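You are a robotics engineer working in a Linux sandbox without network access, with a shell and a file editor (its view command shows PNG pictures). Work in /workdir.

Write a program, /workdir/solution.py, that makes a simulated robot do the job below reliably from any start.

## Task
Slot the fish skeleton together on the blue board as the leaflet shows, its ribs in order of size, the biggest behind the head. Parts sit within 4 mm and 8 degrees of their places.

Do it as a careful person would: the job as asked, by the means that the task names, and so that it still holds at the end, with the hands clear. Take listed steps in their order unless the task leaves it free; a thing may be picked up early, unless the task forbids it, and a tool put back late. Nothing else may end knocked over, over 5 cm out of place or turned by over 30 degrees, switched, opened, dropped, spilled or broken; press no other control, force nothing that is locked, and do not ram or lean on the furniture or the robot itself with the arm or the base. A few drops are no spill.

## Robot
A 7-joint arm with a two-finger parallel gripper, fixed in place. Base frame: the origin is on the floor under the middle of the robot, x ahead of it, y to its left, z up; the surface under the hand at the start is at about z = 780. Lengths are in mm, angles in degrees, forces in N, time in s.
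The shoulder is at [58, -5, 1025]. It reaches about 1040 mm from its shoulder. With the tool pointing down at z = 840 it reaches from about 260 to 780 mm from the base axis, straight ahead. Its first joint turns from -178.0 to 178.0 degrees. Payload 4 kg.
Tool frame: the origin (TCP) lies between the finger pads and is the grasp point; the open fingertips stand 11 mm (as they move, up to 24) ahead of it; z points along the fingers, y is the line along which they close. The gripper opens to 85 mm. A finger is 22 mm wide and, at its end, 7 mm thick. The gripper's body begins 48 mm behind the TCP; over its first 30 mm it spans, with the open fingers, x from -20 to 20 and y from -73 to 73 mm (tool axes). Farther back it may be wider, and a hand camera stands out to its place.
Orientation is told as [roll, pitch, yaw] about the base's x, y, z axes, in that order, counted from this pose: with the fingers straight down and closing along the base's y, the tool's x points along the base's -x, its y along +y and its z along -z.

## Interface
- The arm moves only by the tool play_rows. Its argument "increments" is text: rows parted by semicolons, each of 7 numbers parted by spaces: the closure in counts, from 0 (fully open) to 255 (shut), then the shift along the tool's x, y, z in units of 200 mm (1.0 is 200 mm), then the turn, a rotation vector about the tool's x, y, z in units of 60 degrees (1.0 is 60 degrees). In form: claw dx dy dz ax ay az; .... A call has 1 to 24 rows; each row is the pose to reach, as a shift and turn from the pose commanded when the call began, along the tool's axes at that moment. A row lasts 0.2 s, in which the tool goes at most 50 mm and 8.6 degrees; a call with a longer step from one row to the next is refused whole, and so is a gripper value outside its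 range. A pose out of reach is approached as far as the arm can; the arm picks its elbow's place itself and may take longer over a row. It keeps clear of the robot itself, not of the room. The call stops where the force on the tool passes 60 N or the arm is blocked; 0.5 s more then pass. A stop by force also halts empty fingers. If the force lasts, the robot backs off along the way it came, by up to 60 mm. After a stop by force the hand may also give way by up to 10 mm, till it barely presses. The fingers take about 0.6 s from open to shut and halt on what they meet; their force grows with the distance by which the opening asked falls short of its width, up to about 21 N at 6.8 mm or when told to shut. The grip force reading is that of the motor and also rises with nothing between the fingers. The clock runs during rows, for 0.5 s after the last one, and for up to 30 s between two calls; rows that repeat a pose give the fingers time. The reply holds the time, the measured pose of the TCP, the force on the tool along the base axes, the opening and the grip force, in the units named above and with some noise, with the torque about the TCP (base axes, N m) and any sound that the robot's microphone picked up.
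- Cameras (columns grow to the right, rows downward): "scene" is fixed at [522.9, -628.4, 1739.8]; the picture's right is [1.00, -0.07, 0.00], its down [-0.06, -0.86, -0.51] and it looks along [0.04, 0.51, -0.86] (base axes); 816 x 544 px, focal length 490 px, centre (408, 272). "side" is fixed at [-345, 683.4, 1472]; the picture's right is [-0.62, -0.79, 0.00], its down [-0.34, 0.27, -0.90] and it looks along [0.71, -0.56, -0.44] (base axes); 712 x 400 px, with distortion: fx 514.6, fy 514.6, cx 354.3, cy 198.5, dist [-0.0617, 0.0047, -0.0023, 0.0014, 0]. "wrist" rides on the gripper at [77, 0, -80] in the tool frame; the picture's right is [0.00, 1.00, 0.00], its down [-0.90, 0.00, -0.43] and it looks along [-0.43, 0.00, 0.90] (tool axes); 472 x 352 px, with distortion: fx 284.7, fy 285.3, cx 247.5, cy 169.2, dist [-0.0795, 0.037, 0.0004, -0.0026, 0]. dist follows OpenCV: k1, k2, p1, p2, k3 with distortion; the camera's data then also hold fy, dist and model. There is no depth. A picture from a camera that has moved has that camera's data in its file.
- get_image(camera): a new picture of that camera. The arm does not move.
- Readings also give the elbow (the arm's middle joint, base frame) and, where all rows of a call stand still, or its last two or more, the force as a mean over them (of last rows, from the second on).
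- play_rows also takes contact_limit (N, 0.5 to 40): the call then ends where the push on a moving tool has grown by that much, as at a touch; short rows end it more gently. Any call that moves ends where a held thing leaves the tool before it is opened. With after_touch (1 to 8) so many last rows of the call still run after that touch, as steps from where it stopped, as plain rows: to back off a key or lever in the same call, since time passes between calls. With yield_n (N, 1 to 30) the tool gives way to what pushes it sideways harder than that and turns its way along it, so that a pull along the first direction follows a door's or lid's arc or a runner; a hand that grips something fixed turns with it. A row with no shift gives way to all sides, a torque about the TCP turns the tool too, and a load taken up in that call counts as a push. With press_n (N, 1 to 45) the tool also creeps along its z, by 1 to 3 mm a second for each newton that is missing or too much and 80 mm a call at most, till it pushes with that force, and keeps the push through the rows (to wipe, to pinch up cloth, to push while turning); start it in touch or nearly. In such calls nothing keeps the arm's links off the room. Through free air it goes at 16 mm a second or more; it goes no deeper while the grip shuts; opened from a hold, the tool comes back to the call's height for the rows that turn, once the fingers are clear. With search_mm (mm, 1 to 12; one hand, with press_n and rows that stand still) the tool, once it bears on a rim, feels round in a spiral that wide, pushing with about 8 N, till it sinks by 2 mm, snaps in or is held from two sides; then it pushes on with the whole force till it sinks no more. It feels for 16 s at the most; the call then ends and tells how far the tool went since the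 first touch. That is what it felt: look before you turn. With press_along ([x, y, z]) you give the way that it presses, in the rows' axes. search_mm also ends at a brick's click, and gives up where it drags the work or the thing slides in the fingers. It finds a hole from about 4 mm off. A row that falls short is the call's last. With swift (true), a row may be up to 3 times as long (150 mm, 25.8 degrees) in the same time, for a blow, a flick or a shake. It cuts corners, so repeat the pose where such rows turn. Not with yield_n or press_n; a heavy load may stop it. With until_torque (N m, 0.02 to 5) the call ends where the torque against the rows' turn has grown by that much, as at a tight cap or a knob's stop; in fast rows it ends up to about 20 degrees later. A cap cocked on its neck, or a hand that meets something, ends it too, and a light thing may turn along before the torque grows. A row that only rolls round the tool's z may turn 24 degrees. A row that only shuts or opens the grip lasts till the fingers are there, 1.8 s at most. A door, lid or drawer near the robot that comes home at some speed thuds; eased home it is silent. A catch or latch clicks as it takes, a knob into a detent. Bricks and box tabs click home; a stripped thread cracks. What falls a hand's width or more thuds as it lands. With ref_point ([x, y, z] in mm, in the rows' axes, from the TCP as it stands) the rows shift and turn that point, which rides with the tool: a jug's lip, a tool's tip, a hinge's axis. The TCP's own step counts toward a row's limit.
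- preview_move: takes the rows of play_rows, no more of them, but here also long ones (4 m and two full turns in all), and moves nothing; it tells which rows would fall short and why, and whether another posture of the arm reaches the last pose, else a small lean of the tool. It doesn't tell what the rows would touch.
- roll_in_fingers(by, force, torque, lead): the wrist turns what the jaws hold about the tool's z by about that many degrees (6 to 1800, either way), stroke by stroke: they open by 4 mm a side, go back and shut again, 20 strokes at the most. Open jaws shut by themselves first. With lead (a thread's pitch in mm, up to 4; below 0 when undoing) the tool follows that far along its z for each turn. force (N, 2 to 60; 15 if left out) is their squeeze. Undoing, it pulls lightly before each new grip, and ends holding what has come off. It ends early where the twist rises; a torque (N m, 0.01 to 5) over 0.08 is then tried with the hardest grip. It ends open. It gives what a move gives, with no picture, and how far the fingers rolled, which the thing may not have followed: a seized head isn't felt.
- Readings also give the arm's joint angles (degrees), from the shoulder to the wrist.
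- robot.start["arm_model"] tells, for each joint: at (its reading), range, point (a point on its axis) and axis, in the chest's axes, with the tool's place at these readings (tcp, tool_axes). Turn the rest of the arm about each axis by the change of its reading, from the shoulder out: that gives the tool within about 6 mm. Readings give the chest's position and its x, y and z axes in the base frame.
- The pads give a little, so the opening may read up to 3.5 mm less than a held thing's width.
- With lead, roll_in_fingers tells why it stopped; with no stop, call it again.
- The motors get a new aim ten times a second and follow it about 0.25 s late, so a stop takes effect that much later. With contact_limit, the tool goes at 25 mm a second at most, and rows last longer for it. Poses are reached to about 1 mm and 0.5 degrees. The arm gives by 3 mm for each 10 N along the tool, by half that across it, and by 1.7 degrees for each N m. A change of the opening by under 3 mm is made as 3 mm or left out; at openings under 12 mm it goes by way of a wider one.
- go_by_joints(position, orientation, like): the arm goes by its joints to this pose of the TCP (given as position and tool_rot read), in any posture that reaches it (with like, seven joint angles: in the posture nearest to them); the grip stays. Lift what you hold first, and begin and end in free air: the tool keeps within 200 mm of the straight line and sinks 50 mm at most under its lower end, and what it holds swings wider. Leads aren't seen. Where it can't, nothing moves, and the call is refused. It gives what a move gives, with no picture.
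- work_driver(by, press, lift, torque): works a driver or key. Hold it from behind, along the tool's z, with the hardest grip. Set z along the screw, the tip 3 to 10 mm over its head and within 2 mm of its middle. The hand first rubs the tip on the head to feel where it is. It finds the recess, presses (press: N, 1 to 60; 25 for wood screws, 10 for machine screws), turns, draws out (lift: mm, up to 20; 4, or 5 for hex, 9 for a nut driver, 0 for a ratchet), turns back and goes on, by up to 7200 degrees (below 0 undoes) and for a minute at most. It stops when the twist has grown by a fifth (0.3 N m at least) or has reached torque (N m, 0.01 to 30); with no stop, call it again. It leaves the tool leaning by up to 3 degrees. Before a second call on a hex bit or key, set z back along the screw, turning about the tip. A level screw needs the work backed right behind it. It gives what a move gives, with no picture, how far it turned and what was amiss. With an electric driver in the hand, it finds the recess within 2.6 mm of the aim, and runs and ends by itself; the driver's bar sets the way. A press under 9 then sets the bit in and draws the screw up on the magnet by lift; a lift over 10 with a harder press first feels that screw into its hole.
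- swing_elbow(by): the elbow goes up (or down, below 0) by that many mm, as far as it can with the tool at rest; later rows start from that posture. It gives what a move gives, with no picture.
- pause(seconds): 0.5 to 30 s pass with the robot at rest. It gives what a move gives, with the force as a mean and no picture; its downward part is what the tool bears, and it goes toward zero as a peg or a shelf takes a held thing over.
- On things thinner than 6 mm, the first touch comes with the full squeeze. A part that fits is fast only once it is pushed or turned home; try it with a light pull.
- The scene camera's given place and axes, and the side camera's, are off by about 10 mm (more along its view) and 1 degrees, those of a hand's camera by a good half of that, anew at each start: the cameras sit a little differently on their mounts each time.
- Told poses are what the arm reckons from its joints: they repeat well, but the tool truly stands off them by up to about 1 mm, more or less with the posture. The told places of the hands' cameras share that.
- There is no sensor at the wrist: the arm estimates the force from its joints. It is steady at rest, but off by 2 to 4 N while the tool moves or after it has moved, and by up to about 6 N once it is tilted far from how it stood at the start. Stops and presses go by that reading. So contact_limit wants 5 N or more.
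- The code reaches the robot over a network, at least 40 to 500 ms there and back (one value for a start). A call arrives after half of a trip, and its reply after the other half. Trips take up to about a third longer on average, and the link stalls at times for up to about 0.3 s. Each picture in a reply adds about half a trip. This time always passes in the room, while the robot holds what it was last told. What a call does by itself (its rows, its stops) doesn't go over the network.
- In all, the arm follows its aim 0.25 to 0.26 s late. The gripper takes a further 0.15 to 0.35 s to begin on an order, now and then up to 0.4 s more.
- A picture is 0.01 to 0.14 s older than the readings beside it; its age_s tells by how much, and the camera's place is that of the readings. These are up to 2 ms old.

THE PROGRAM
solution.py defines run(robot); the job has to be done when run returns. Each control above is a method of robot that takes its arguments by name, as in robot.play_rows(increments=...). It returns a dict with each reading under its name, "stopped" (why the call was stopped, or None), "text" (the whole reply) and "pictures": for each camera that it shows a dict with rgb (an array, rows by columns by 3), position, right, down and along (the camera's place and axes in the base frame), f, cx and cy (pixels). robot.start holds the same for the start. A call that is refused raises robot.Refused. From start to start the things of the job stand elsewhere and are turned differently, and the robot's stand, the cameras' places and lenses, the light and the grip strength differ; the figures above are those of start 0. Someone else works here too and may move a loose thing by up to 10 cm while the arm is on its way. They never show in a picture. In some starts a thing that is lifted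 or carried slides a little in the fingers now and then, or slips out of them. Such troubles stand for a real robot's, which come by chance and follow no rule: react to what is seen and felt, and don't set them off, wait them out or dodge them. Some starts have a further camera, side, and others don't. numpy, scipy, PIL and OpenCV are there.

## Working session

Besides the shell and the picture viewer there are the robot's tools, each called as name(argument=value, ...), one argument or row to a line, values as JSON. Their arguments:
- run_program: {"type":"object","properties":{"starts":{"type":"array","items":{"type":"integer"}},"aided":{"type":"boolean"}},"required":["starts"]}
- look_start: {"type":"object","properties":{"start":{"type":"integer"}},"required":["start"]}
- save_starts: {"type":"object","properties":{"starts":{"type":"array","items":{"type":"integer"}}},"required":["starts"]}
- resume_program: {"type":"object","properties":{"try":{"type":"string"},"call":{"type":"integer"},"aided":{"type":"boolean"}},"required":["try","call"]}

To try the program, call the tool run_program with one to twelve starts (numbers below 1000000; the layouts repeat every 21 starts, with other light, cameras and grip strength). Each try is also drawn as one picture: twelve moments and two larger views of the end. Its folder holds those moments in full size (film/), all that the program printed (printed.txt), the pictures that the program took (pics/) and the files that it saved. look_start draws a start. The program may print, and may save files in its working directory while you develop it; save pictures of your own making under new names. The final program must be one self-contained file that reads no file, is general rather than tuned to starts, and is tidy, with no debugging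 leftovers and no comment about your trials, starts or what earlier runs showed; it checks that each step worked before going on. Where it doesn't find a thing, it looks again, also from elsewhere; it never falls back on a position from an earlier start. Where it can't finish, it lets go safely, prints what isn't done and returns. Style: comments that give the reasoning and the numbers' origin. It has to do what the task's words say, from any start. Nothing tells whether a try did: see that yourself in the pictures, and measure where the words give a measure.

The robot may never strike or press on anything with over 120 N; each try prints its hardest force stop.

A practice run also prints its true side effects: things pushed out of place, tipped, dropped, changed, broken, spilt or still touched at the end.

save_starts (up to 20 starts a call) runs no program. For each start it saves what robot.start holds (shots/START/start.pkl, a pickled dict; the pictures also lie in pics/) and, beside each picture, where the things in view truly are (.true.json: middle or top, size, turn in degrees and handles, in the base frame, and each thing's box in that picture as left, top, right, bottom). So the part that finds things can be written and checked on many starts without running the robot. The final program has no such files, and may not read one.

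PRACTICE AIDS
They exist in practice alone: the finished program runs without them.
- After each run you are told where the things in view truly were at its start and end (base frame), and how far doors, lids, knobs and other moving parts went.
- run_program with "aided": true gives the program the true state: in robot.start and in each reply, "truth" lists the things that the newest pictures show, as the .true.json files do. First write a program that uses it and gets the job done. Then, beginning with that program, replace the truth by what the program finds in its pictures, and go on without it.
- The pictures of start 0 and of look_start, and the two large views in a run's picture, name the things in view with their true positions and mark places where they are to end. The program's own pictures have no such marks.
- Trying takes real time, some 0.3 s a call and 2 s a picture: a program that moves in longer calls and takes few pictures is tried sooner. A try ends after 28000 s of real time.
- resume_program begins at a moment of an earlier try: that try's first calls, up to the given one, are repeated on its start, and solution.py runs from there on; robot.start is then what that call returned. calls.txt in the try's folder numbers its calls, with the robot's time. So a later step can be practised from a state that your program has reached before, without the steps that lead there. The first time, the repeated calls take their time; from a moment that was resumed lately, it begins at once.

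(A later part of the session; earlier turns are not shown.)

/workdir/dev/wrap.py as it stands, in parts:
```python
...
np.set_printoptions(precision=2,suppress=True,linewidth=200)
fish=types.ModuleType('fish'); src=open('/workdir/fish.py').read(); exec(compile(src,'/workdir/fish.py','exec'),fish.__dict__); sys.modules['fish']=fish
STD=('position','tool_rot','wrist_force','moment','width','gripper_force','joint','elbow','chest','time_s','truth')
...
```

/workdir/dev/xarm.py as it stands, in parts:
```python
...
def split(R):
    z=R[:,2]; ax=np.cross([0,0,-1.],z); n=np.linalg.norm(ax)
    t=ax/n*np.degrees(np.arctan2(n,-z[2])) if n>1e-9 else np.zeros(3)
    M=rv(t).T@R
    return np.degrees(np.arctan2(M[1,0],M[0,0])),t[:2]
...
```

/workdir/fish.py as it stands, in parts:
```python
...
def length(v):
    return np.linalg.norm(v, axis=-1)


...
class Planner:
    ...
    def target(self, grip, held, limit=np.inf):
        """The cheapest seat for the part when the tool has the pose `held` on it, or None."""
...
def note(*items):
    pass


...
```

```bash
cd /workdir; cat src/58_plan.py
```

```text
# ---------------------------------------------------------------- choosing grips

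BACK = 36.0     # the fingers come in and leave along their length over this distance
ROOM = 3.0      # the least gap between the hand and other things


class Grip:
    """A way to hold a part: the tool's pose in the part's frame and the width between the pads.

    `pivot` is the pads' middle for a grip by the faces, and None for one by the edges.
    `on_bed` tells that the fingertips go down to what the part lies on.
    """

    def __init__(self, tool, width, cost, pivot=None, on_bed=False):
        self.tool, self.width, self.cost, self.pivot, self.on_bed = tool, width, cost, pivot, on_bed
        self.by_faces = pivot is not None
        self.opening = width + 10


@lru_cache(maxsize=None)
def face_grips(plate):
    """Grips by the faces: at the top with any lean, and for a fallen part all round its rim."""
    height = plate.high[1]
    # The pads' middle on the part, and how far the fingertips go beyond it. A deep grip outlasts
    # a slide, but on a rib they stay 2.5 mm over the backbone's bar, and the linkages over its neighbour.
    half = min(14, (height / 2 - BAR - 2.5) / 2)
    x, z, beyond = {SPINE: (RIB_X[3] + 13.5, SPINE_Z, 16), PROP: (0, 74, 15), WEED: (0, 57, 15)}.get(
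        plate, (0, height - half, half))
    holds = [((x, 0, z), along, beyond, abs(along) / (3 if plate is SPINE else 6)) for along in range(-50, 51, 2)]
    for along in range(60, 301, 30):
        way = apply(pose(turn=(0, along, 0)), UP)
        point = (x, 0, z) if plate is SPINE else plate.border[np.argmax(plate.border @ way)] * [1, 0, 1] - 8 * way
        holds.append((point, along, 12, 12))
    return [Grip(pose(point, (0, along, 0)) @ flat(yaw=flip) @ DOWN @ pose((0, 0, beyond - TIP)), PLY, cost, point)
            for point, along, beyond, cost in holds for flip in (0, 180)]


def fingertips(lean, opening):
    """The tool's pose, leaning about y, whose fingertips stand on the origin with most of their overlap there."""
    turned = pose(turn=(0, lean, 0)) @ DOWN
    corner = apply(turned, (PAD * np.sign(lean), 0, tip_at(opening)))
    slope = np.tan(np.radians(abs(lean)))
    # The middle of a finger's cross-section 4 mm over its lowest corner.
    middle = np.sign(lean) * (4 * slope - min(4 / slope, 2 * PAD * np.cos(np.arctan(slope)))) / 2 if lean else 0
    return pose(-corner - [middle, 0, 0]) @ turned


def edge_holds(plate):
    """Where two edges are parallel or nearly so: (middle, width, turn of the fingers, cost), best first."""
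    if plate is SPINE:
        return [((x, 0, SPINE_Z), 2 * BAR, 0, abs(x + 12) / 20) for x in RIB_X[[3, 2, 4]] + 13.5]
    heights = {PROP: (76, 12), WEED: (50, 10)}.get(plate, plate.high[1] * np.array([0.5, 0.62, 0.38]))
    return [((0, 0, z), 2 * plate.border[np.abs(plate.border[:, 2] - z) < 7, 0].max(), 90, 2.0 * (k > 0))
            for k, z in enumerate(heights)]


@lru_cache(maxsize=None)
def edge_grips(plate, loose):
    """Grips by the edges where the fingers have room to pass the part; they may lean across it without twisting it."""
    holds = [] if plate is SPINE else edge_holds(plate)[:3 if loose else 1]
    itself = Obstacles([Part("", plate, None, np.eye(4))])
    grips = []
    for point, width, _, cost in holds:
        for lean in range(-180, 180, 10) if loose else range(-30, 31):
            for beyond, yaw in product((12, 4), (90, -90)):
                tool = pose(point, (lean, 0, 0)) @ flat(yaw=yaw) @ DOWN @ pose((0, 0, beyond - tip_at(width)))
                if itself.gap(hand_bodies(tool, width + 10)[2:], ROOM) >= ROOM:
                    grips.append(Grip(tool, width, cost + min(abs(lean), 40) / 20 + (12 - beyond) / 2))
    return grips


@lru_cache(maxsize=None)
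def bed_grips(plate):
    """Grips by the edges of a part that lies on a face, with the fingertips 0.8 mm over its bed.

    Those that lean towards the part's top let the hand stand it up by leaning the other way.
    """
    grips = []
    for point, width, yaw, cost in edge_holds(plate):
        for side in (1, -1):
            # The frame in which the part lies flat with that side up; the fingers close along y.
            bed = pose(point, (-90 * side, 0, 0)) @ flat(z=0.8 - PLY / 2, yaw=yaw)
            grips += [Grip(bed @ fingertips(lean, width) @ flat(yaw=flip), width, cost + abs(lean) / 20, on_bed=True)
                      for lean in (0, 25, -25, 42, -42, 52, -52) for flip in (0, 180)]
    return grips


class Obstacles:
    """The table, the bases and some parts, for telling how near other bodies come to them."""

    def __init__(self, parts, bases=()):
        self.bases = bases
        points = [np.zeros((0, 3))] + [apply(thing.place, thing.plate.border) for thing in [*parts, *bases]]
        for part in parts:
            inner, outside = part.plate.grid(7)
            points.append(apply(part.place, inner[outside == 0]))
        self.points = np.vstack(points)

    def gap(self, bodies, enough=8.0):
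        """The least distance to any of the bodies, if it is under `enough`."""
        def nearest(plate, place, points):
            points = apply(inverse(place @ plate.frame), points)
            near = ((points > plate.low - enough) & (points < plate.high + enough)).all(1)
            return plate.distance(points[near]).min() if near.any() else enough

        for plate, place in bodies:
            border = apply(place, plate.border)
            near = ((self.points > border.min(0) - enough) & (self.points < border.max(0) + enough)).all(1)
            enough = min(enough, nearest(plate, place, self.points[near]))
            low = border[border[:, 2] < BASE_Z + enough]
            if len(low) and self.bases:
                enough = min(enough, low[:, 2].min() - TABLE_Z, *(nearest(b.plate, b.place, low) for b in self.bases))
        return enough

    def room(self, tools, opening):
        """The hand's least gap in the poses. The pads may come within 0.4 mm, as they must at a table."""
        room = 8.0
        for tool in tools:
            hand = hand_bodies(tool, opening)
            room = self.gap(hand[2:], min(room, self.gap(hand[:2], room) + ROOM - 0.4))
            if room < ROOM:
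                break
        return room

    def cover(self, plate, place):
        """Whether something is right over a part, so that it can't be lifted."""
        back = inverse(place @ plate.frame)
        points, up = apply(back, self.points), back[:3, 2]
        if abs(up[2]) < 0.2:
            return False
        height = points[:, 2] / up[2]
        under = (points - height[:, None] * up)[height > 6 + 5 / abs(up[2])]
        # 2 mm of doubt, or the backbone would seem to cover a rib that sits astride it.
        return (plate.beside(under[plate.inside(under)]) < -2).sum() > 3


def way_in(tool):
    """Poses of the hand as it comes down from above and then in along its fingers, last first."""
    return ([tool @ pose((0, 0, -back)) for back in np.linspace(0, BACK, 4)]
            + [raised(tool @ pose((0, 0, -BACK)), height) for height in (25, 55, 90, 130)])


def way_up(tool):
    return [raised(tool, height) for height in (0, 15, 35, 60, 90, 130)]


class Planner:
    """Chooses how to take a part and where to bring it, given the scene as it is now.

    A part goes to its seat if one grip can do that; else to a spare slot, where it can be taken
    anew from above; else to a free spot of the table, turned so that it can be stood up.
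    Costs count in degrees of lean, roughly.
    """

    SPARE, TABLE_SPOT = 30.0, 60.0

    def __init__(self, scene, part, due, random=None):
        self.scene, self.arm, self.part, self.due = scene, scene.arm, part, due
        self.random = random        # shuffles the costs, so that what has failed isn't just repeated
        others = scene.standing_parts(but=part)
        self.obstacles = Obstacles(others, scene.bases)
        self.in_the_way = Obstacles([other for other in others if not scene.is_placed(other)
                                     or other.plate is part.plate])

    def jitter(self):
        return 0.0 if self.random is None else self.random.uniform(0, 4)

    def seats(self):
        """Where the part may go: (cost, base, seat, how deep it slides in)."""
        scene, part = self.scene, self.part
        seats, depth = scene.final_seats(part)
        options = [(length(apply(scene.board.place, seat[:3, 3]) - part.middle) / 100, scene.board, seat, depth)
                   for seat in seats if self.due]
        if part.base in scene.bases:
            return options
        if part.plate is SPINE:
            # With its other face up it can only be brought in the wrong way round, to be turned then.
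            return options + [(self.SPARE, scene.board, flat(yaw=180) @ seats[0], depth)] * self.due
        for base in scene.blocks + [scene.strip]:
            for slot in base.slots:
                top = base.place @ slot @ pose((0, 0, part.plate.high[1])) @ DOWN
                far = max(self.arm.overreach(raised(top, SLOT_DEPTH)), 0)
                options += [(self.SPARE + far / 3, base, slot @ flat(yaw=flip), SLOT_DEPTH) for flip in (0, 180)]
        return options

    def target(self, grip, held, limit=np.inf):
        """The cheapest seat for the part when the tool has the pose `held` on it, or None."""
        options = []
        for cost, base, seat, depth in self.seats():
            tool = base.place @ seat @ held
            cost += max(self.arm.strain(tool), self.arm.strain(raised(tool, depth + 14))) / 100
            # A camera that hangs low under a leaning hand sees little of where the part goes.
            cost += max(-tool[2, 0], 0) * 10 * grip.by_faces + self.jitter()
            if cost < limit and (tool[2, 2] < -0.55 or self.part.plate is SPINE):
                options.append((cost, base, seat, depth))
        best = None
        for cost, base, seat, depth in sorted(options, key=lambda option: option[0]):
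            place = base.place @ seat
            if cost < limit and self.in_the_way.gap([(self.part.plate, m) for m in way_up(place)[:3]]) > 2:
                room = min(self.obstacles.room(way_in(place @ held), self.release(grip)),
                           self.obstacles.room(way_up(place @ held), grip.width))
                if room >= ROOM and cost + 6 - min(room, 6) < limit:
                    limit = cost + 6 - min(room, 6)
                    best = limit, base, seat, depth
        return best

    @staticmethod
    def release(grip):
        """The opening that lets go: a rib's neighbour leaves the fingers no more than 13.5 mm."""
        return 13.5 if grip.by_faces else grip.opening

    def cross_lean(self, grip):
        """The least lean across the part with which the arm gets to a grip: (degrees, tool's pose)."""
        for across in sorted(np.arange(-16, 16.1, 0.5), key=abs) if grip.by_faces else [0]:
            tool = self.part.place @ turned_about(grip.pivot if across else UP, (across, 0, 0)) @ grip.tool
            if max(self.arm.strain(tool), self.arm.strain(raised(tool, SLOT_DEPTH))) < np.inf:
                return across, tool
        return None, None

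    def pick(self):
        """The best grip: (grip, lean across the part, opening on the way in), or None."""
        part, options = self.part, []
        loose = part.base is self.scene.table
        if loose and self.obstacles.cover(part.plate, part.place):
            return None
        for grip in face_grips(part.plate) + edge_grips(part.plate, loose) + bed_grips(part.plate) * loose:
            across, tool = self.cross_lean(grip)
            if across is not None and tool[2, 2] < -0.5:
                # Beyond a slot's play of 2.6 degrees the part jams and tilts its base as it is
                # lifted. The empty strip doesn't mind, but a block tips its ribs out.
                jam = max(abs(across) - 2.5, 0) * (20 if part.base in self.scene.blocks else 0.5)
                cost = grip.cost + abs(across) + jam + self.arm.strain(tool) / 100 + 10 * (not grip.by_faces) + 6 * grip.on_bed
                options.append((cost + 4 * (1 + tool[2, 2]) + self.jitter(), grip, across, tool))
        best, limit = None, np.inf
        for cost, grip, across, tool in sorted(options, key=lambda option: option[0]):
            if cost >= limit:
                break
            opening = grip.opening + 30 * np.tan(np.radians(abs(across)))
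            room = self.obstacles.room(way_in(tool), opening + 3 * loose)
            if room >= ROOM:
                room = min(room, self.obstacles.room([tool] + way_up(self.swung(grip, across, tool))[1:], grip.width))
            if room >= ROOM:
                cost += 2 * max(6 - room, 0)
                target = self.target(grip, grip.tool, limit - cost)
                cost += target[0] if target else self.TABLE_SPOT if loose else np.inf
                if cost < limit:
                    best, limit = (grip, across, opening), cost
                    why = cost, room, target and target[1].name
        if best:
            note("grip", part.name, "faces" if best[0].by_faces else "edges", best[0].tool[:3, 2], best[0].tool[:3, 0], best[1], why)
        return best

    def swung(self, grip, across, tool):
        """Where the tool should go as the part leaves its slot: taken aslant, it swings about its foot."""
        if not across:
            return tool
        foot = apply(self.part.place, turned_about(grip.pivot, (across, 0, 0))[:3, 3])
        return flat(*0.7 * (self.part.place[:3, 3] - foot)[:2]) @ tool

    def free_spot(self, grip, held):
        """The tool's pose that lays the held part flat on free table, ready to be stood up."""
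        scene, plate = self.scene, self.part.plate
        # The face that the hand is on comes up.
        side = 1 if held[1, 2] < 0 else -1
        lying = pose(turn=(90 * side, 0, 0)) @ pose(-plate.middle)
        # The hand can lean by 48 degrees at the table; the part falls through the rest as it is let go.
        lean = heading_and_lean(lying @ held)[1]
        tilt = pose(turn=lean * min(48 / max(length(lean), 1) - 1, 0)) @ lying
        again = [g for g in bed_grips(plate) if g.cost < 2.2 and (lying @ g.tool)[2, 2] < 0 and (
            g.cost < 0.1 if plate is SPINE else g.tool[2, 2] < -0.6 and (lying @ g.tool)[2, 0] > 0)][0]
        spots = np.mgrid[-300:800:25, -800:800:25, TABLE_Z:TABLE_Z + 1].reshape(3, -1).T
        spots = spots[length(spots[:, :2] - self.arm.shoulder[:2]) < 700]
        outline = apply(lying, plate.border[::8])
        for spot in sorted(spots[scene.table.plate.inside(spots)], key=lambda p: length(p - self.arm.tool[:3, 3])):
            if self.obstacles.gap([(BEDDING, flat(*spot))], 4) < 4:
                continue
            for yaw in sorted(range(0, 360, 30), key=lambda _: self.jitter()):
                at = flat(*spot, yaw)
                tool = at @ flat(z=-apply(tilt, plate.border)[:, 2].min()) @ tilt @ held
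                later = at @ flat(z=PLY / 2) @ lying @ again.tool
                if (self.arm.strain(tool) < 150 and self.arm.strain(later) < 130
                        and scene.table.plate.inside(apply(at, outline * [1.4, 1.4, 1])).all()
                        and self.obstacles.gap([(plate, raised(at @ lying, 25))], 21) > 20
                        and self.obstacles.gap([(plate, raised(at @ lying, 12))], 9) > 8.9
                        and self.obstacles.room(way_in(raised(tool, 3)), grip.opening) > 4
                        and self.obstacles.room(way_in(raised(later, 3)), again.opening) > 4):
                    return tool
        raise Trouble("there is no free spot on the table for the %s" % self.part.name)

    def lies_free(self, place):
        """Whether the part could be taken by its edges, once it has sunk flat under this pose."""
        plate = self.part.plate
        middle = apply(place, plate.middle)
        level = raised(levelled(plate, place), self.scene.floor([middle])[0] + PLY / 2 - middle[2])
        if self.obstacles.cover(plate, level) or self.obstacles.gap([(plate, raised(level, 6))], 6) < 5.5:
            return False
        tools = [(grip, level @ grip.tool) for grip in bed_grips(plate) if grip.cost < 0.1]
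        return any(tool[2, 2] < -0.9 and self.arm.strain(raised(tool, SLOT_DEPTH)) < np.inf
                   and self.obstacles.room(way_in(raised(tool, 4)), grip.opening + 14) > 6 for grip, tool in tools)

    def drag(self):
        """How to slide a part that can't be taken into the open: (pose of the shut fingers on it, shift)."""
        plate, place = self.part.plate, self.part.place
        inner, outside = plate.grid(12)
        # Pressed higher up than a base's edge, the part would push over what it leans on.
        points = apply(place, inner)
        low = points[:, 2] - self.scene.floor(points) < BASE_HEIGHT + PLY
        inner = inner[(outside == 0) & low & (abs(place[2, 1]) > 0.6)]
        touches = []
        for point in inner[np.argsort(length(inner - plate.middle))][:12]:
            on_top = apply(place, point) + UP * PLY / 2 / abs(place[2, 1])
            for lean in (0, 25, -25, 45, -45, 58, -58):
                for yaw in range(0, 360, 30):
                    tool = flat(*on_top, yaw) @ fingertips(lean, 0)
                    cost = length(point - plate.middle) / 3 + abs(lean) / 5 + self.arm.strain(tool) / 100
                    if cost < np.inf:
                        touches.append((cost + self.jitter(), tool))
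        touches = (tool for _, tool in sorted(touches, key=lambda touch: touch[0])
                   if self.obstacles.room(way_in(tool), 0) > 4)
        # Where the part gets free, sliding in each direction for as long as nothing is in its way.
        start, shifts = self.obstacles.gap([(plate, raised(place, 4))], 2), []
        for yaw in range(0, 360, 20):
            for distance in range(15, 241, 15):
                shift = flat(*apply(flat(yaw=yaw), (distance, 0, 0)))
                if (self.obstacles.gap([(plate, raised(shift @ place, 4))], 2) < min(start, 2) * 0.7
                        or not self.scene.table.plate.inside(apply(shift @ place, plate.border)).all()):
                    break
                if self.lies_free(shift @ place):
                    shifts.append((distance + 10 * self.jitter(), shift[:3, 3] * (1 + 10 / distance)))
                    break
        for tool in islice(touches, 25):
            for _, shift in sorted(shifts, key=lambda each: each[0]):
                way = [pose(shift * share) @ tool for share in np.linspace(0, 1, 8)]
                if self.arm.strain(way[-1]) < np.inf and self.obstacles.room(way + way_in(way[-1]), 0) >= ROOM:
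                    note("drag", self.part.name, tool[:3, 3], tool[:3, 2], shift, len(shifts))
                    return tool, shift
        note("no drag", len(shifts))
        return None


BEDDING = Plate([box(0, 0, 70, 70)], 20, OTHER, OTHER, flat(z=15))     # the least that a lying part needs
```

```bash
cd /workdir; cat src/60_job.py; cat dev/sum.sh
```

```text
# ---------------------------------------------------------------- the job

class Job:
    def __init__(self, robot):
        self.robot, self.arm = robot, Arm(robot)
        self.scene = Scene(robot, self.arm)
        self.grip = None        # by which the held part was taken
        self.mishap = None      # where the last step failed, until things there have been looked at
        self.random = np.random.default_rng(0)

    def glance(self, base, doubt):
        """Looks from where the hand is; tells whether the base seems to be where it was."""
        arm, scene, part = self.arm, self.scene, self.scene.held
        view = scene.snap()
        # A part that is held by its edges shows its face to the camera, so any slide can be measured.
        if part is not None and not self.grip.by_faces:
            held, place = view.hand.pop(), arm.tool @ part.seat
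            if abs(place[:3, 1] @ (view.camera[:3, 3] - place[:3, 3])) > 50:
                place, quality = scene.refine(part, place, [view], 14, (3, 8, 3, 6, 3, 3))
                note("in hand", (inverse(arm.tool @ part.seat) @ place)[:3, 3], turn_of(inverse(arm.tool @ part.seat) @ place), quality)
                if quality >= GOOD_FIT:
                    part.seat = inverse(arm.tool) @ place
            view.hand.append((held[0], arm.tool @ part.seat))
        # A hand that leans far doesn't have the base in sight.
        return view.camera[2, 2] > -0.55 or scene.follow(base, view, doubt)

    def come_over(self, base, tool, opening=None):
        """Travels to above a pose, which is given on the base, and makes sure of the base from there."""
        scene, old = self.scene, base.place
        scene.go(base.place @ tool, opening, stay_up=True)
        if base is not scene.table and not self.glance(base, 10):
            scene.find_again(base)
            if length((inverse(old) @ base.place)[:3, 3]) > 10 or abs(wrap(yaw_of(old) - yaw_of(base.place))) > 3:
                raise Moved
            scene.go(base.place @ tool, opening, stay_up=True)
        goal = base.place @ tool
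        self.arm.move(self.arm.within_reach(not_below(goal, self.arm.aim[2, 3])))
        if not self.arm.feel(self.arm.within_reach(goal), 8, 8):
            raise Trouble("the hand met something on its way down")

    def pick(self, part, planner, grip, across, opening):
        arm, scene, base = self.arm, self.scene, part.base
        on_base = part.seat @ turned_about(grip.pivot if across else UP, (across, 0, 0)) @ grip.tool
        self.come_over(base, on_base @ pose((0, 0, -BACK)), opening)
        tool = base.place @ on_base
        if not grip.on_bed:
            reached = arm.feel(tool, 8, 8)
        else:
            # The part is too thin to trust its height to a picture: feel for what it lies on.
            normal = part.place[:3, 1] * np.sign(part.place[2, 1])
            forward = (tip_at(grip.width) - tip_at(opening)) * tool[:3, 2]
            reached = arm.feel(pose(forward + 4 * normal) @ tool, 5, 8)
            touched = reached and not arm.feel(pose(forward - 4 * normal) @ tool, 1, 6)
            bed = (arm.tool[:3, 3] - tool[:3, 3] - forward) @ normal + 0.6 if touched else -2
            note("bed", reached, touched, bed)
            if reached:
                tool = pose(bed * normal) @ tool
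                arm.move(tool)
        if not reached:
            raise Trouble("the fingers met something beside the %s" % part.name)
        arm.grip(0)
        note("gripped", arm.width, grip.width, arm.reply["wrist_force"])
        # The pads give by up to 3.5 mm, and a part that is taken aslant holds them apart.
        if not arm.holding or abs(arm.width - grip.width) > 4.5:
            arm.grip(opening)
            raise Trouble("the fingers didn't get the %s" % part.name)
        if grip.by_faces:
            # The pads square and centre the part; within its own plane it stays as it stood.
            error = inverse(tool) @ arm.tool
            held = grip.tool @ pose(error[:3, 3] * [1, 0, 1], turn_of(error) * [0, 1, 0])
        else:
            held = inverse(part.place) @ arm.tool
            held = held @ pose((0, (inverse(held) @ grip.tool)[1, 3], 0))
        out = raised(pose(planner.swung(grip, across, tool)[:3, 3] - tool[:3, 3]) @ arm.aim, SLOT_DEPTH)
        part.put(None, inverse(held))
        scene.held, self.grip = part, grip
        arm.move(arm.within_reach(out), arm.within_reach(raised(out, 12)), step=6)

    def insert(self, part, base, seat, depth):
        """Lowers the held part into a seat, which it enters `depth` mm above."""
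        arm, scene, by_faces = self.arm, self.scene, self.grip.by_faces

        def goal(height, aside=0.0):
            return raised(base.place @ seat @ pose((0, aside, 0)) @ inverse(part.seat), height)

        def short():
            """How far the part would be over its seat if it hadn't slid in the fingers."""
            return arm.tool[2, 3] - goal(0)[2, 3]

        def sink(aside=0.0):
            arm.feel(goal(depth - 6, aside), 2.5 if by_faces else 1.2, 6)
            note("entered", aside, short(), arm.reply["wrist_force"], bool(arm.reply["stopped"]))
            if short() < depth - 3:
                arm.feel(goal(-2, aside), 4 if by_faces else 2, 8)
                note("pushed", short(), arm.reply["wrist_force"], bool(arm.reply["stopped"]))

        def press(force, **options):
            arm.play([arm.aim] * (3 if options else 6), press_n=force, press_along=(-arm.aim[2, :3]).tolist(), **options)
            note("searched" if options else "pressed", short(), arm.reply["wrist_force"])

        self.come_over(base, inverse(base.place) @ goal(depth + 18))
        self.glance(base, 4)
        arm.move(goal(depth + 15))
        sink()
        # Up to 8 mm short, it is home and has slid in the fingers. Beyond, it may as well be on the rim.
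        if depth == SLOT_DEPTH and short() > 8:
            # A touch beside the slot tells where its foot is.
            over = short() + SLOT_DEPTH + 3
            arm.move(goal(over), goal(over, 8), step=8)
            if arm.feel(goal(depth - 6, 8), 2.5 if by_faces else 1.2, 6):
                raise Trouble("the %s's foot isn't where it should be" % part.name)
            note("gauged", short() - depth)
            part.seat = inverse(arm.tool) @ raised(arm.tool @ part.seat, depth - short())
            # The slot leaves 0.3 mm a side, less than the arm is good for, so it is tried to and fro.
            for aside in (0, 0.7, -0.7, 1.4, -1.4, 0.3, -0.3, 2.1, -2.1, 2.8, -2.8, 3.5, -3.5)[:7 if by_faces else None]:
                arm.move(raised(arm.aim, 3), goal(depth + 3, aside), step=8)
                sink(aside)
                if short() < depth - 3:
                    break
        for _ in range(2):
            if by_faces and short() > (3 if part.plate is SPINE else 8):
                before = short()
                press(7, search_mm=4)
                if short() > before - 2:
                    break
        if by_faces and short() > 1:
            press(10)
        # A rib or the backbone can't fall once it is this far down, and a look will tell the rest.
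        if short() > (8 if depth == SLOT_DEPTH else 16):
            arm.move(arm.within_reach(raised(arm.aim, depth + 10)), step=10)
            raise Trouble("the %s didn't go home" % part.name)
        self.let_go(base, seat)
        scene.inspect(base, [part])

    def let_go(self, base, seat):
        self.arm.grip(Planner.release(self.grip))
        self.scene.held.put(base, seat)
        self.scene.held = None
        self.arm.move(self.arm.within_reach(self.arm.aim @ pose((0, 0, -BACK))), step=12)

    def lay_down(self, part, planner):
        """Puts the held part on free table."""
        tool = planner.free_spot(self.grip, inverse(part.seat))
        note("lay down", tool[:3, 3], tool[:3, 2])
        self.come_over(self.scene.table, raised(tool, 25))
        self.arm.feel(raised(tool, -15), 2, 6)
        self.let_go(None, self.arm.tool @ part.seat)

    def drag(self, part, tool, shift):
        """Slides the part along under the shut fingertips."""
        arm = self.arm
        self.come_over(self.scene.table, tool @ pose((0, 0, -BACK)), 0)
        arm.feel(raised(tool, 6), 5, 6)
        arm.feel(raised(tool, -10), 1.5, 6)
        note("on it", arm.tool[:3, 3] - tool[:3, 3], arm.reply["wrist_force"])
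        start, count = arm.aim, int(length(shift) / 4) + 1
        for first in range(0, count, 24):
            left = shift * (1 - first / count)
            rows = [pose(left * k / (count - first)) @ arm.aim for k in range(1, min(count - first, 24) + 1)]
            arm.play(rows, press_n=6, press_along=(-arm.aim[2, :3]).tolist())
        note("dragged", arm.tool[:3, 3] - start[:3, 3], arm.reply["wrist_force"])
        part.put(None, pose(shift) @ part.place)
        arm.move(raised(arm.aim, 5), raised(arm.aim, 5) @ pose((0, 0, -BACK)), step=12)
        self.scene.review(part.middle)

    def advance(self, part, due, failures):
        """One move that brings the part nearer to its seat; tells whether there was any."""
        scene = self.scene
        planner = Planner(scene, part, due, self.random if failures else None)
        if scene.held is None:
            if part.base is scene.strip:
                scene.find_again(scene.strip)
            plan = planner.pick()
            if plan is None:
                plan = planner.drag() if part.base is scene.table else None
                if plan is not None:
                    self.drag(part, *plan)
                return plan is not None
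            self.pick(part, planner, *plan)
        target = planner.target(self.grip, inverse(part.seat))
        if target is None or failures % 3 == 2:
            self.lay_down(part, planner)
        else:
            self.insert(part, *target[1:])
        return True

    def place(self, part):
        """Works on a part until it is in its seat; tells whether it is."""
        scene, failures = self.scene, 0
        note("PART", part.name)
        for _ in range(14):
            try:
                self.recover()
                if part in scene.lost:
                    scene.seek()
                if scene.is_placed(part) or part in scene.lost:
                    break
                if not self.advance(scene.held or part, scene.held in (None, part), failures):
                    # Other fallen parts may be in the way.
                    others = sorted((p for p in scene.table.parts if p is not part), key=lambda p: length(p.middle - part.middle))
                    if not any(self.advance(other, False, failures) for other in others):
                        break
            except Moved:
                pass
            except Trouble as trouble:
                note("TROUBLE", trouble)
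                self.mishap = self.arm.tool[:3, 3]
                if isinstance(trouble, Slipped):
                    fallen = self.arm.tool @ scene.held.seat
                    scene.held.put(None, raised(fallen, BASE_Z - apply(fallen, scene.held.plate.middle)[2]))
                    scene.held, self.arm.holding = None, False
                else:
                    failures += 1
        return scene.is_placed(part)

    def recover(self):
        """Backs off after a step that failed and, with the hand empty, looks at all around again."""
        arm, scene = self.arm, self.scene
        if self.mishap is None:
            return
        try:
            if scene.held is None:
                arm.move(arm.aim @ pose((0, 0, -BACK)), step=12)
            scene.go(arm.aim, stay_up=True)
        except Slipped:
            raise
        except Trouble:
            arm.take_posture()
        if scene.held is None:
            arm.grip(FULLY_OPEN)
            scene.review(self.mishap)
        self.mishap = None

    def explore(self):
        """Finds everything; starts afresh where that fails, as when a thing is moved meanwhile."""
        for attempts_left in (2, 1, 0):
            try:
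                self.scene = Scene(self.robot, self.arm)
                self.arm.take_posture()
                return self.scene.explore()
            except Trouble as trouble:
                note("TROUBLE", trouble)
                if not attempts_left:
                    raise

    def assemble(self):
        """Places the parts in the leaflet's order, then looks them over and sees to what is amiss."""
        scene = self.scene
        for _ in range(3):
            for part in scene.parts:
                # All that follows a prop or the backbone needs it.
                if not self.place(part) and part.plate in (PROP, SPINE):
                    break
            self.recover()
            placed = list(filter(scene.is_placed, scene.parts))
            scene.inspect(scene.board, placed)
            if all(map(scene.is_placed, scene.parts)):
                break

    def withdraw(self):
        """Lays down what may still be held and takes the open hand clear."""
        scene = self.scene
        if scene.held is not None:
            self.lay_down(scene.held, Planner(scene, scene.held, False))
        scene.go(not_below(self.arm.aim, scene.top() + 100), stay_up=True)
        self.arm.grip(FULLY_OPEN)

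    def run(self):
        for step in ([self.explore, self.assemble], [self.withdraw]):
            try:
                for each in step:
                    each()
            except Trouble as trouble:
                print("Stopped: %s." % trouble)
        missing = [part.name for part in self.scene.parts if not self.scene.is_placed(part)]
        note("NOT DONE", missing)
        print("Not in place: %s." % ", ".join(missing) if missing else "The skeleton is complete.")


def note(*items):
    pass


def run(robot):
    Job(robot).run()
#!/bin/bash
# summary of a batch
for d in /workdir/runs/$1_start*; do echo "== $(basename $d) $(tail -1 $d/notes.txt)"; grep -E "${2:-IN HAND|MOVED|searched|left the|TROUBLE|DROPPED|found again|Error|Trouble}" $d/notes.txt | cut -c1-${3:-190}; done
```

```bash
cd /workdir; cat solution.py; cp solution.py dev/loader.py
cat > dev/release.py <<'EOF'
"""fish.py -> solution.py without the development notes."""
import ast,re,sys
src=open('/workdir/fish.py').read(); lines=src.split('\n'); tree=ast.parse(src); drop=set()
def is_note(n): return isinstance(n,ast.Expr) and isinstance(n.value,ast.Call) and getattr(n.value.func,'id','')=='note'
for n in ast.walk(tree):
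    if is_note(n) or (isinstance(n,ast.FunctionDef) and n.name=='note'): drop|=set(range(n.lineno-1,n.end_lineno))
    if isinstance(n,ast.If) and not n.orelse and all(is_note(b) for b in n.body): drop|=set(range(n.lineno-1,n.end_lineno))
for i,l in enumerate(lines):
    if l.rstrip().endswith('#dev'): drop.add(i)
out='\n'.join(l for i,l in enumerate(lines) if i not in drop)
out=re.sub(r'\n{4,}','\n\n\n',out).rstrip()+'\n'
ast.parse(out); assert 'note(' not in out
open(sys.argv[1] if len(sys.argv)>1 else '/workdir/solution.py','w').write(out)
print(len(out.split('\n')),'lines')
EOF
python3 - <<'EOF'
import re
p='/workdir/src/58_plan.py'; s=open(p).read()
s=s.replace("why = cost, room, target and target[1].name\n","why = cost, room, target and target[1].name  #dev\n"); open(p,'w').write(s)
p='/workdir/src/60_job.py'; s=open(p).read()
s=s.replace("""        start, count = arm.aim, int(length(shift) / 4) + 1
""","""        start = arm.aim  #dev
        count = int(length(shift) / 4) + 1
"""); open(p,'w').write(s)
EOF
./build.sh; python3 dev/release.py; python3 -m pyflakes solution.py 2>&1 | head; cp -r src src_v2b
```

```text
import sys; sys.path.insert(0,'/workdir/dev')
from wrap import run
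1922 lines
python3.13: No module named pyflakes
```

run_program(
  starts=[30,33],
  aided=false,
)

```text
start 30: the program ran to its end; ended at 637 s after 322 calls; force stops 0; side effects: none; picture: runs/018_start30/film.png
truly, at the start (base frame, mm): fish backbone middle [763.0, 11.0, 838.0], turned -81.0 degrees; fish rib middle [513.0, 380.0, 833.0], turned -111.0 degrees; fish rib middle [499.0, 344.0, 855.0], turned -111.0 degrees; fish rib middle [486.0, 309.0, 819.0], turned -111.0 degrees; fish rib middle [472.0, 273.0, 842.0], turned -111.0 degrees; fish rib middle [458.0, 238.0, 828.0], turned -111.0 degrees; forked prop middle [578.0, 321.0, 829.0], turned -111.0 degrees; plywood seaweed middle [548.0, 242.0, 821.0], turned -111.0 degrees; fish rib middle [583.0, -381.0, 846.0], turned -56.0 degrees; fish rib middle [604.0, -413.0, 823.0], turned -56.0 degrees; fish rib middle [626.0, -444.0, 851.0], turned -56.0 degrees; fish rib middle [647.0, -475.0, 837.0], turned -56.0 degrees; forked prop middle [657.0, -345.0, 829.0], turned -56.0 degrees; plywood seaweed middle [705.0, -415.0, 821.0], turned -56.0 degrees; slotted block middle [515.0, 297.0, 789.0], turned -111.0 degrees; blue display board middle [582.0, -50.0, 789.0], turned -90.0 degrees
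truly, at the end (base frame, mm): fish backbone middle [582.0, -45.0, 879.0], turned -90.0 degrees; fish rib middle [582.0, -79.0, 878.0], turned -90.0 degrees; fish rib middle [582.0, 56.0, 878.0], turned -90.0 degrees; fish rib middle [581.0, -159.0, 878.0], turned -90.0 degrees; fish rib middle [582.0, -25.0, 878.0], turned -90.0 degrees; fish rib middle [582.0, -106.0, 878.0], turned -90.0 degrees; forked prop middle [582.0, 108.0, 829.0], turned -90.0 degrees; plywood seaweed middle [530.0, -124.0, 821.0], turned 90.0 degrees; fish rib middle [582.0, 2.0, 878.0], turned -90.0 degrees; fish rib middle [582.0, -133.0, 878.0], turned -90.0 degrees; fish rib middle [582.0, 29.0, 878.0], turned -90.0 degrees; fish rib middle [582.0, -52.0, 878.0], turned -90.0 degrees; forked prop middle [582.0, -208.0, 829.0], turned -90.0 degrees; plywood seaweed middle [634.0, 25.0, 821.0], turned 90.0 degrees; blue display board middle [582.0, -50.0, 789.0], turned -90.0 degrees; grooved strip middle [763.0, 7.0, 789.0], turned -81.0 degrees
The skeleton is complete.

start 33: the program ran to its end; ended at 1641 s after 753 calls; force stops 0; side effects: none; picture: runs/018_start33/film.png
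truly, at the start (base frame, mm): fish backbone middle [758.0, -90.0, 838.0], turned -94.0 degrees; fish rib middle [608.0, 358.0, 833.0], turned -120.0 degrees; fish rib middle [589.0, 325.0, 855.0], turned -120.0 degrees; fish rib middle [570.0, 292.0, 819.0], turned -120.0 degrees; fish rib middle [551.0, 259.0, 842.0], turned -120.0 degrees; fish rib middle [532.0, 227.0, 828.0], turned -120.0 degrees; forked prop middle [663.0, 290.0, 829.0], turned -120.0 degrees; plywood seaweed middle [621.0, 216.0, 821.0], turned -120.0 degrees; fish rib middle [585.0, -392.0, 846.0], turned -128.0 degrees; fish rib middle [562.0, -422.0, 823.0], turned -128.0 degrees; fish rib middle [539.0, -452.0, 851.0], turned -128.0 degrees; fish rib middle [516.0, -482.0, 837.0], turned -128.0 degrees; forked prop middle [643.0, -451.0, 829.0], turned -128.0 degrees; plywood seaweed middle [591.0, -519.0, 821.0], turned -128.0 degrees; slotted block middle [576.0, -457.0, 789.0], turned -128.0 degrees; blue display board middle [582.0, -100.0, 789.0], turned -90.0 degrees
truly, at the end (base frame, mm): fish backbone middle [581.0, -96.0, 879.0], turned -90.0 degrees; fish rib middle [581.0, -129.0, 878.0], turned -90.0 degrees; fish rib middle [582.0, 6.0, 878.0], turned -90.0 degrees; fish rib middle [581.0, -211.0, 878.0], turned -90.0 degrees; fish rib middle [582.0, -75.0, 878.0], turned -90.0 degrees; fish rib middle [581.0, -156.0, 878.0], turned -90.0 degrees; forked prop middle [582.0, 58.0, 829.0], turned -90.0 degrees; plywood seaweed middle [529.0, -175.0, 821.0], turned 90.0 degrees; fish rib middle [582.0, -48.0, 878.0], turned -90.0 degrees; fish rib middle [581.0, -183.0, 878.0], turned -90.0 degrees; fish rib middle [582.0, -21.0, 878.0], turned -90.0 degrees; fish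 rib middle [582.0, -102.0, 878.0], turned -90.0 degrees; forked prop middle [581.0, -258.0, 829.0], turned 90.0 degrees; plywood seaweed middle [634.0, -25.0, 821.0], turned -90.0 degrees; blue display board middle [581.0, -100.0, 789.0], turned -90.0 degrees; grooved strip middle [759.0, -95.0, 789.0], turned -94.0 degrees
The skeleton is complete.
```

View /workdir/runs/018_start33/film.png

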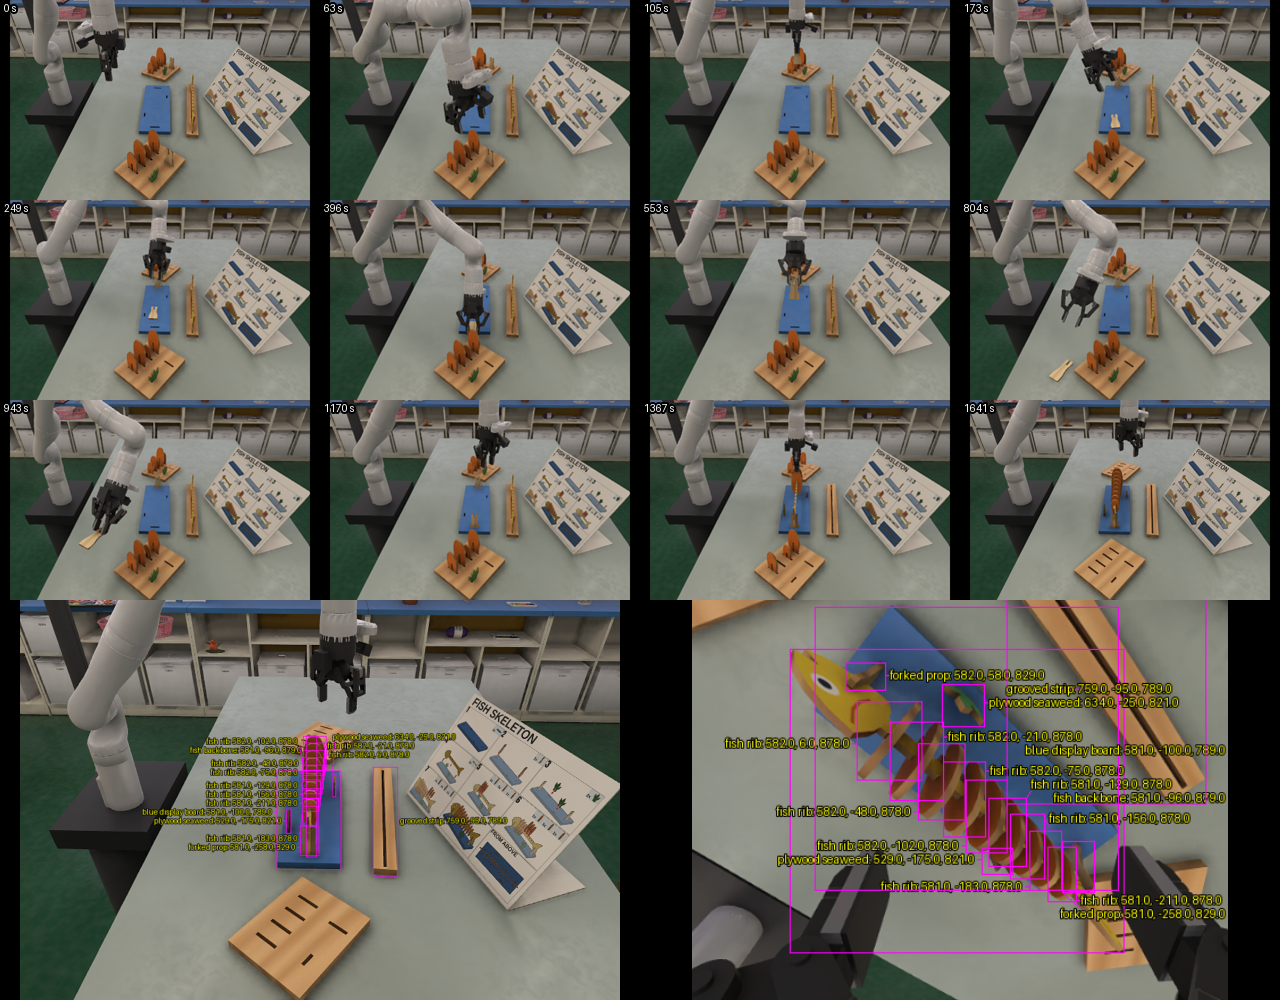

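```bash
cd /workdir; cp solution.py solution_v2b.py; ls runs/018_start33; head -c 1500 runs/018_start33/calls.txt; grep -c . runs/018_start33/calls.txt; grep -n -i "left the\|stopp\|thud" runs/018_start33/calls.txt | cut -c1-200 | head -40
```

```text
calls.txt
film
film.png
pics
printed.txt
solution.py
1 1.2 s play_rows
2 8.7 s go_by_joints
3 12.0 s play_rows
4 12.1 s get_image
5 15.2 s play_rows
6 15.3 s get_image
7 20.2 s play_rows
8 20.3 s get_image
9 27.9 s play_rows
10 28.0 s get_image
11 30.7 s play_rows
12 30.8 s get_image
13 36.2 s play_rows
14 36.3 s get_image
15 38.6 s play_rows
16 38.7 s get_image
17 41.0 s play_rows
18 41.1 s get_image
19 46.6 s play_rows
20 46.7 s get_image
21 49.4 s play_rows
22 50.9 s swing_elbow
23 51.0 s get_image
24 57.8 s play_rows
25 59.2 s play_rows
26 59.3 s get_image
27 63.1 s play_rows
28 63.2 s get_image
29 66.8 s play_rows
30 66.9 s get_image
31 71.4 s play_rows
32 71.5 s get_image
33 77.0 s play_rows
34 77.0 s get_image
35 82.2 s play_rows
36 82.3 s get_image
37 86.6 s play_rows
38 86.7 s get_image
39 91.8 s play_rows
40 91.9 s get_image
41 93.1 s play_rows
42 96.3 s play_rows
43 98.4 s play_rows
44 99.8 s play_rows
45 101.8 s play_rows
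46 104.9 s play_rows
47 105.0 s get_image
48 106.2 s play_rows
49 111.9 s play_rows
50 112.0 s get_image
51 113.2 s play_rows
52 115.6 s play_rows
53 116.8 s play_rows
54 118.2 s play_rows
55 119.6 s play_rows
56 122.6 s play_rows
57 122.7 s get_image
58 126.8 s play_rows
59 127.0 s get_image
60 128.2 s play_rows
61 131.5 s play_rows
62 133.6 s play_rows
63 135.0 s play_rows
64 137.0 s play_rows
65 140.1 s play_rows
66 140.2 s get_image
67 141.4 s play_rows
68 146.1 s play_rows
69 147.5 s play_rows
70 148.7 s play_rows
71 150.5 s play_rows
72 153.3 s play_rows
73 153.4 s get_image
74 157.1 s play_r753
```

```bash
cd /workdir; ls runs/018_start33/pics | grep png | sed -n 15,40p | tr '\n' ' '; cat mont.py; sed -n 40,100p runs/018_start33/calls.txt | tr '\n' ';'
```

```text
036_wrist.png 038_wrist.png 041_wrist.png 044_wrist.png 047_wrist.png 049_wrist.png 052_wrist.png 061_wrist.png 065_wrist.png 073_wrist.png 076_wrist.png 084_wrist.png 093_wrist.png 095_wrist.png 098_wrist.png 100_wrist.png 102_wrist.png 105_wrist.png 107_wrist.png 109_wrist.png 127_wrist.png 129_wrist.png 132_wrist.png 134_wrist.png 136_wrist.png 138_wrist.png import sys
from PIL import Image
out=sys.argv[1]; cols=int(sys.argv[2]); sc=float(sys.argv[3]); fs=sys.argv[4:]
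ims=[Image.open(f).convert('RGB') for f in fs]
ims=[i.resize((int(i.width*sc),int(i.height*sc)),Image.LANCZOS) for i in ims]
w=max(i.width for i in ims);h=max(i.height for i in ims)
m=Image.new('RGB',(w*cols,h*((len(ims)+cols-1)//cols)))
for k,i in enumerate(ims): m.paste(i,((k%cols)*w,(k//cols)*h))
m.save(out)
40 91.9 s get_image;41 93.1 s play_rows;42 96.3 s play_rows;43 98.4 s play_rows;44 99.8 s play_rows;45 101.8 s play_rows;46 104.9 s play_rows;47 105.0 s get_image;48 106.2 s play_rows;49 111.9 s play_rows;50 112.0 s get_image;51 113.2 s play_rows;52 115.6 s play_rows;53 116.8 s play_rows;54 118.2 s play_rows;55 119.6 s play_rows;56 122.6 s play_rows;57 122.7 s get_image;58 126.8 s play_rows;59 127.0 s get_image;60 128.2 s play_rows;61 131.5 s play_rows;62 133.6 s play_rows;63 135.0 s play_rows;64 137.0 s play_rows;65 140.1 s play_rows;66 140.2 s get_image;67 141.4 s play_rows;68 146.1 s play_rows;69 147.5 s play_rows;70 148.7 s play_rows;71 150.5 s play_rows;72 153.3 s play_rows;73 153.4 s get_image;74 157.1 s play_rows;75 157.2 s get_image;76 161.7 s play_rows;77 161.8 s get_image;78 165.2 s play_rows;79 165.3 s get_image;80 170.0 s play_rows;81 170.1 s get_image;82 172.6 s play_rows;83 172.7 s get_image;84 174.2 s play_rows;85 174.3 s get_image;86 179.2 s play_rows;87 179.3 s get_image;88 185.7 s play_rows;89 186.8 s play_rows;90 192.2 s play_rows;91 194.2 s play_rows;92 196.6 s play_rows;93 197.6 s play_rows;94 199.1 s play_rows;95 201.1 s play_rows;96 202.6 s play_rows;97 204.2 s play_rows;98 205.4 s play_rows;99 207.0 s play_rows;100 212.5 s play_rows;
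```

```bash
cd /workdir; ls runs/018_start33/pics | grep png | tr '\n' ' ' | cut -c1-900; P=runs/018_start33/pics; python3 mont.py tmp.png 3 0.9 $P/036_wrist.png $P/038_wrist.png $P/041_wrist.png $P/044_wrist.png $P/047_wrist.png $P/049_wrist.png $P/052_wrist.png $P/061_wrist.png $P/065_wrist.png
```

```text
000_scene.png 000_side.png 000_wrist.png 005_wrist.png 008_wrist.png 011_wrist.png 014_wrist.png 016_wrist.png 019_wrist.png 021_wrist.png 023_wrist.png 026_wrist.png 029_wrist.png 033_wrist.png 036_wrist.png 038_wrist.png 041_wrist.png 044_wrist.png 047_wrist.png 049_wrist.png 052_wrist.png 061_wrist.png 065_wrist.png 073_wrist.png 076_wrist.png 084_wrist.png 093_wrist.png 095_wrist.png 098_wrist.png 100_wrist.png 102_wrist.png 105_wrist.png 107_wrist.png 109_wrist.png 127_wrist.png 129_wrist.png 132_wrist.png 134_wrist.png 136_wrist.png 138_wrist.png 141_wrist.png 143_wrist.png 158_wrist.png 162_wrist.png 198_wrist.png 201_wrist.png 203_wrist.png 205_wrist.png 207_wrist.png 209_wrist.png 211_wrist.png 214_wrist.png 233_wrist.png 235_wrist.png 237_wrist.png 239_wrist.png 241_wrist.png 254_wrist.png 256_wrist.png 260_wrist.png 296_wrist.png 298_wrist.png 303_wrist.png 348_wrist.png 350_w
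```

View /workdir/tmp.png

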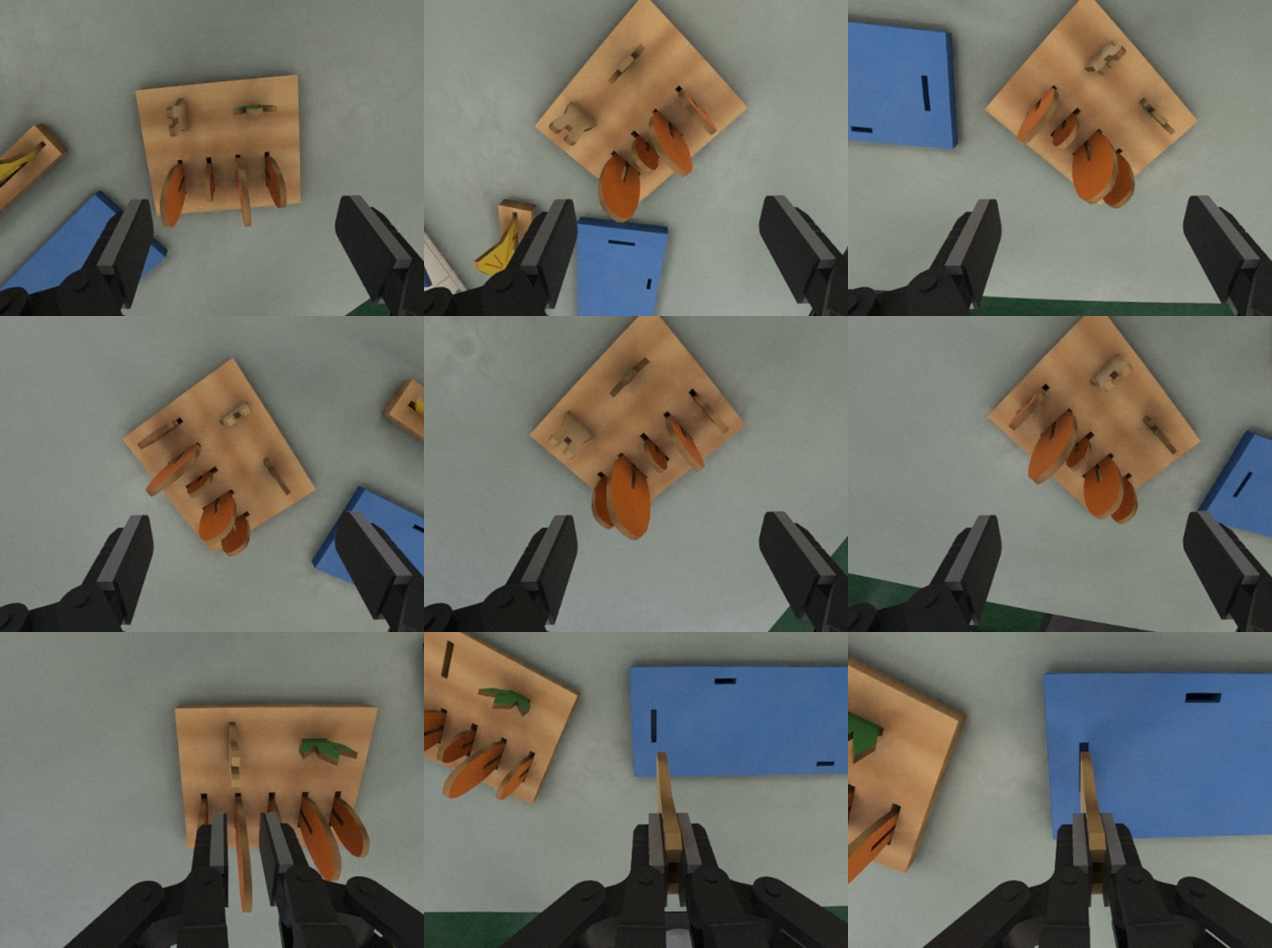

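```bash
cd /workdir; P=runs/018_start33/pics; python3 mont.py tmp.png 3 0.9 $P/073_wrist.png $P/076_wrist.png $P/084_wrist.png $P/093_wrist.png $P/095_wrist.png $P/098_wrist.png $P/158_wrist.png $P/162_wrist.png $P/256_wrist.png
```

```text
(no output)
```

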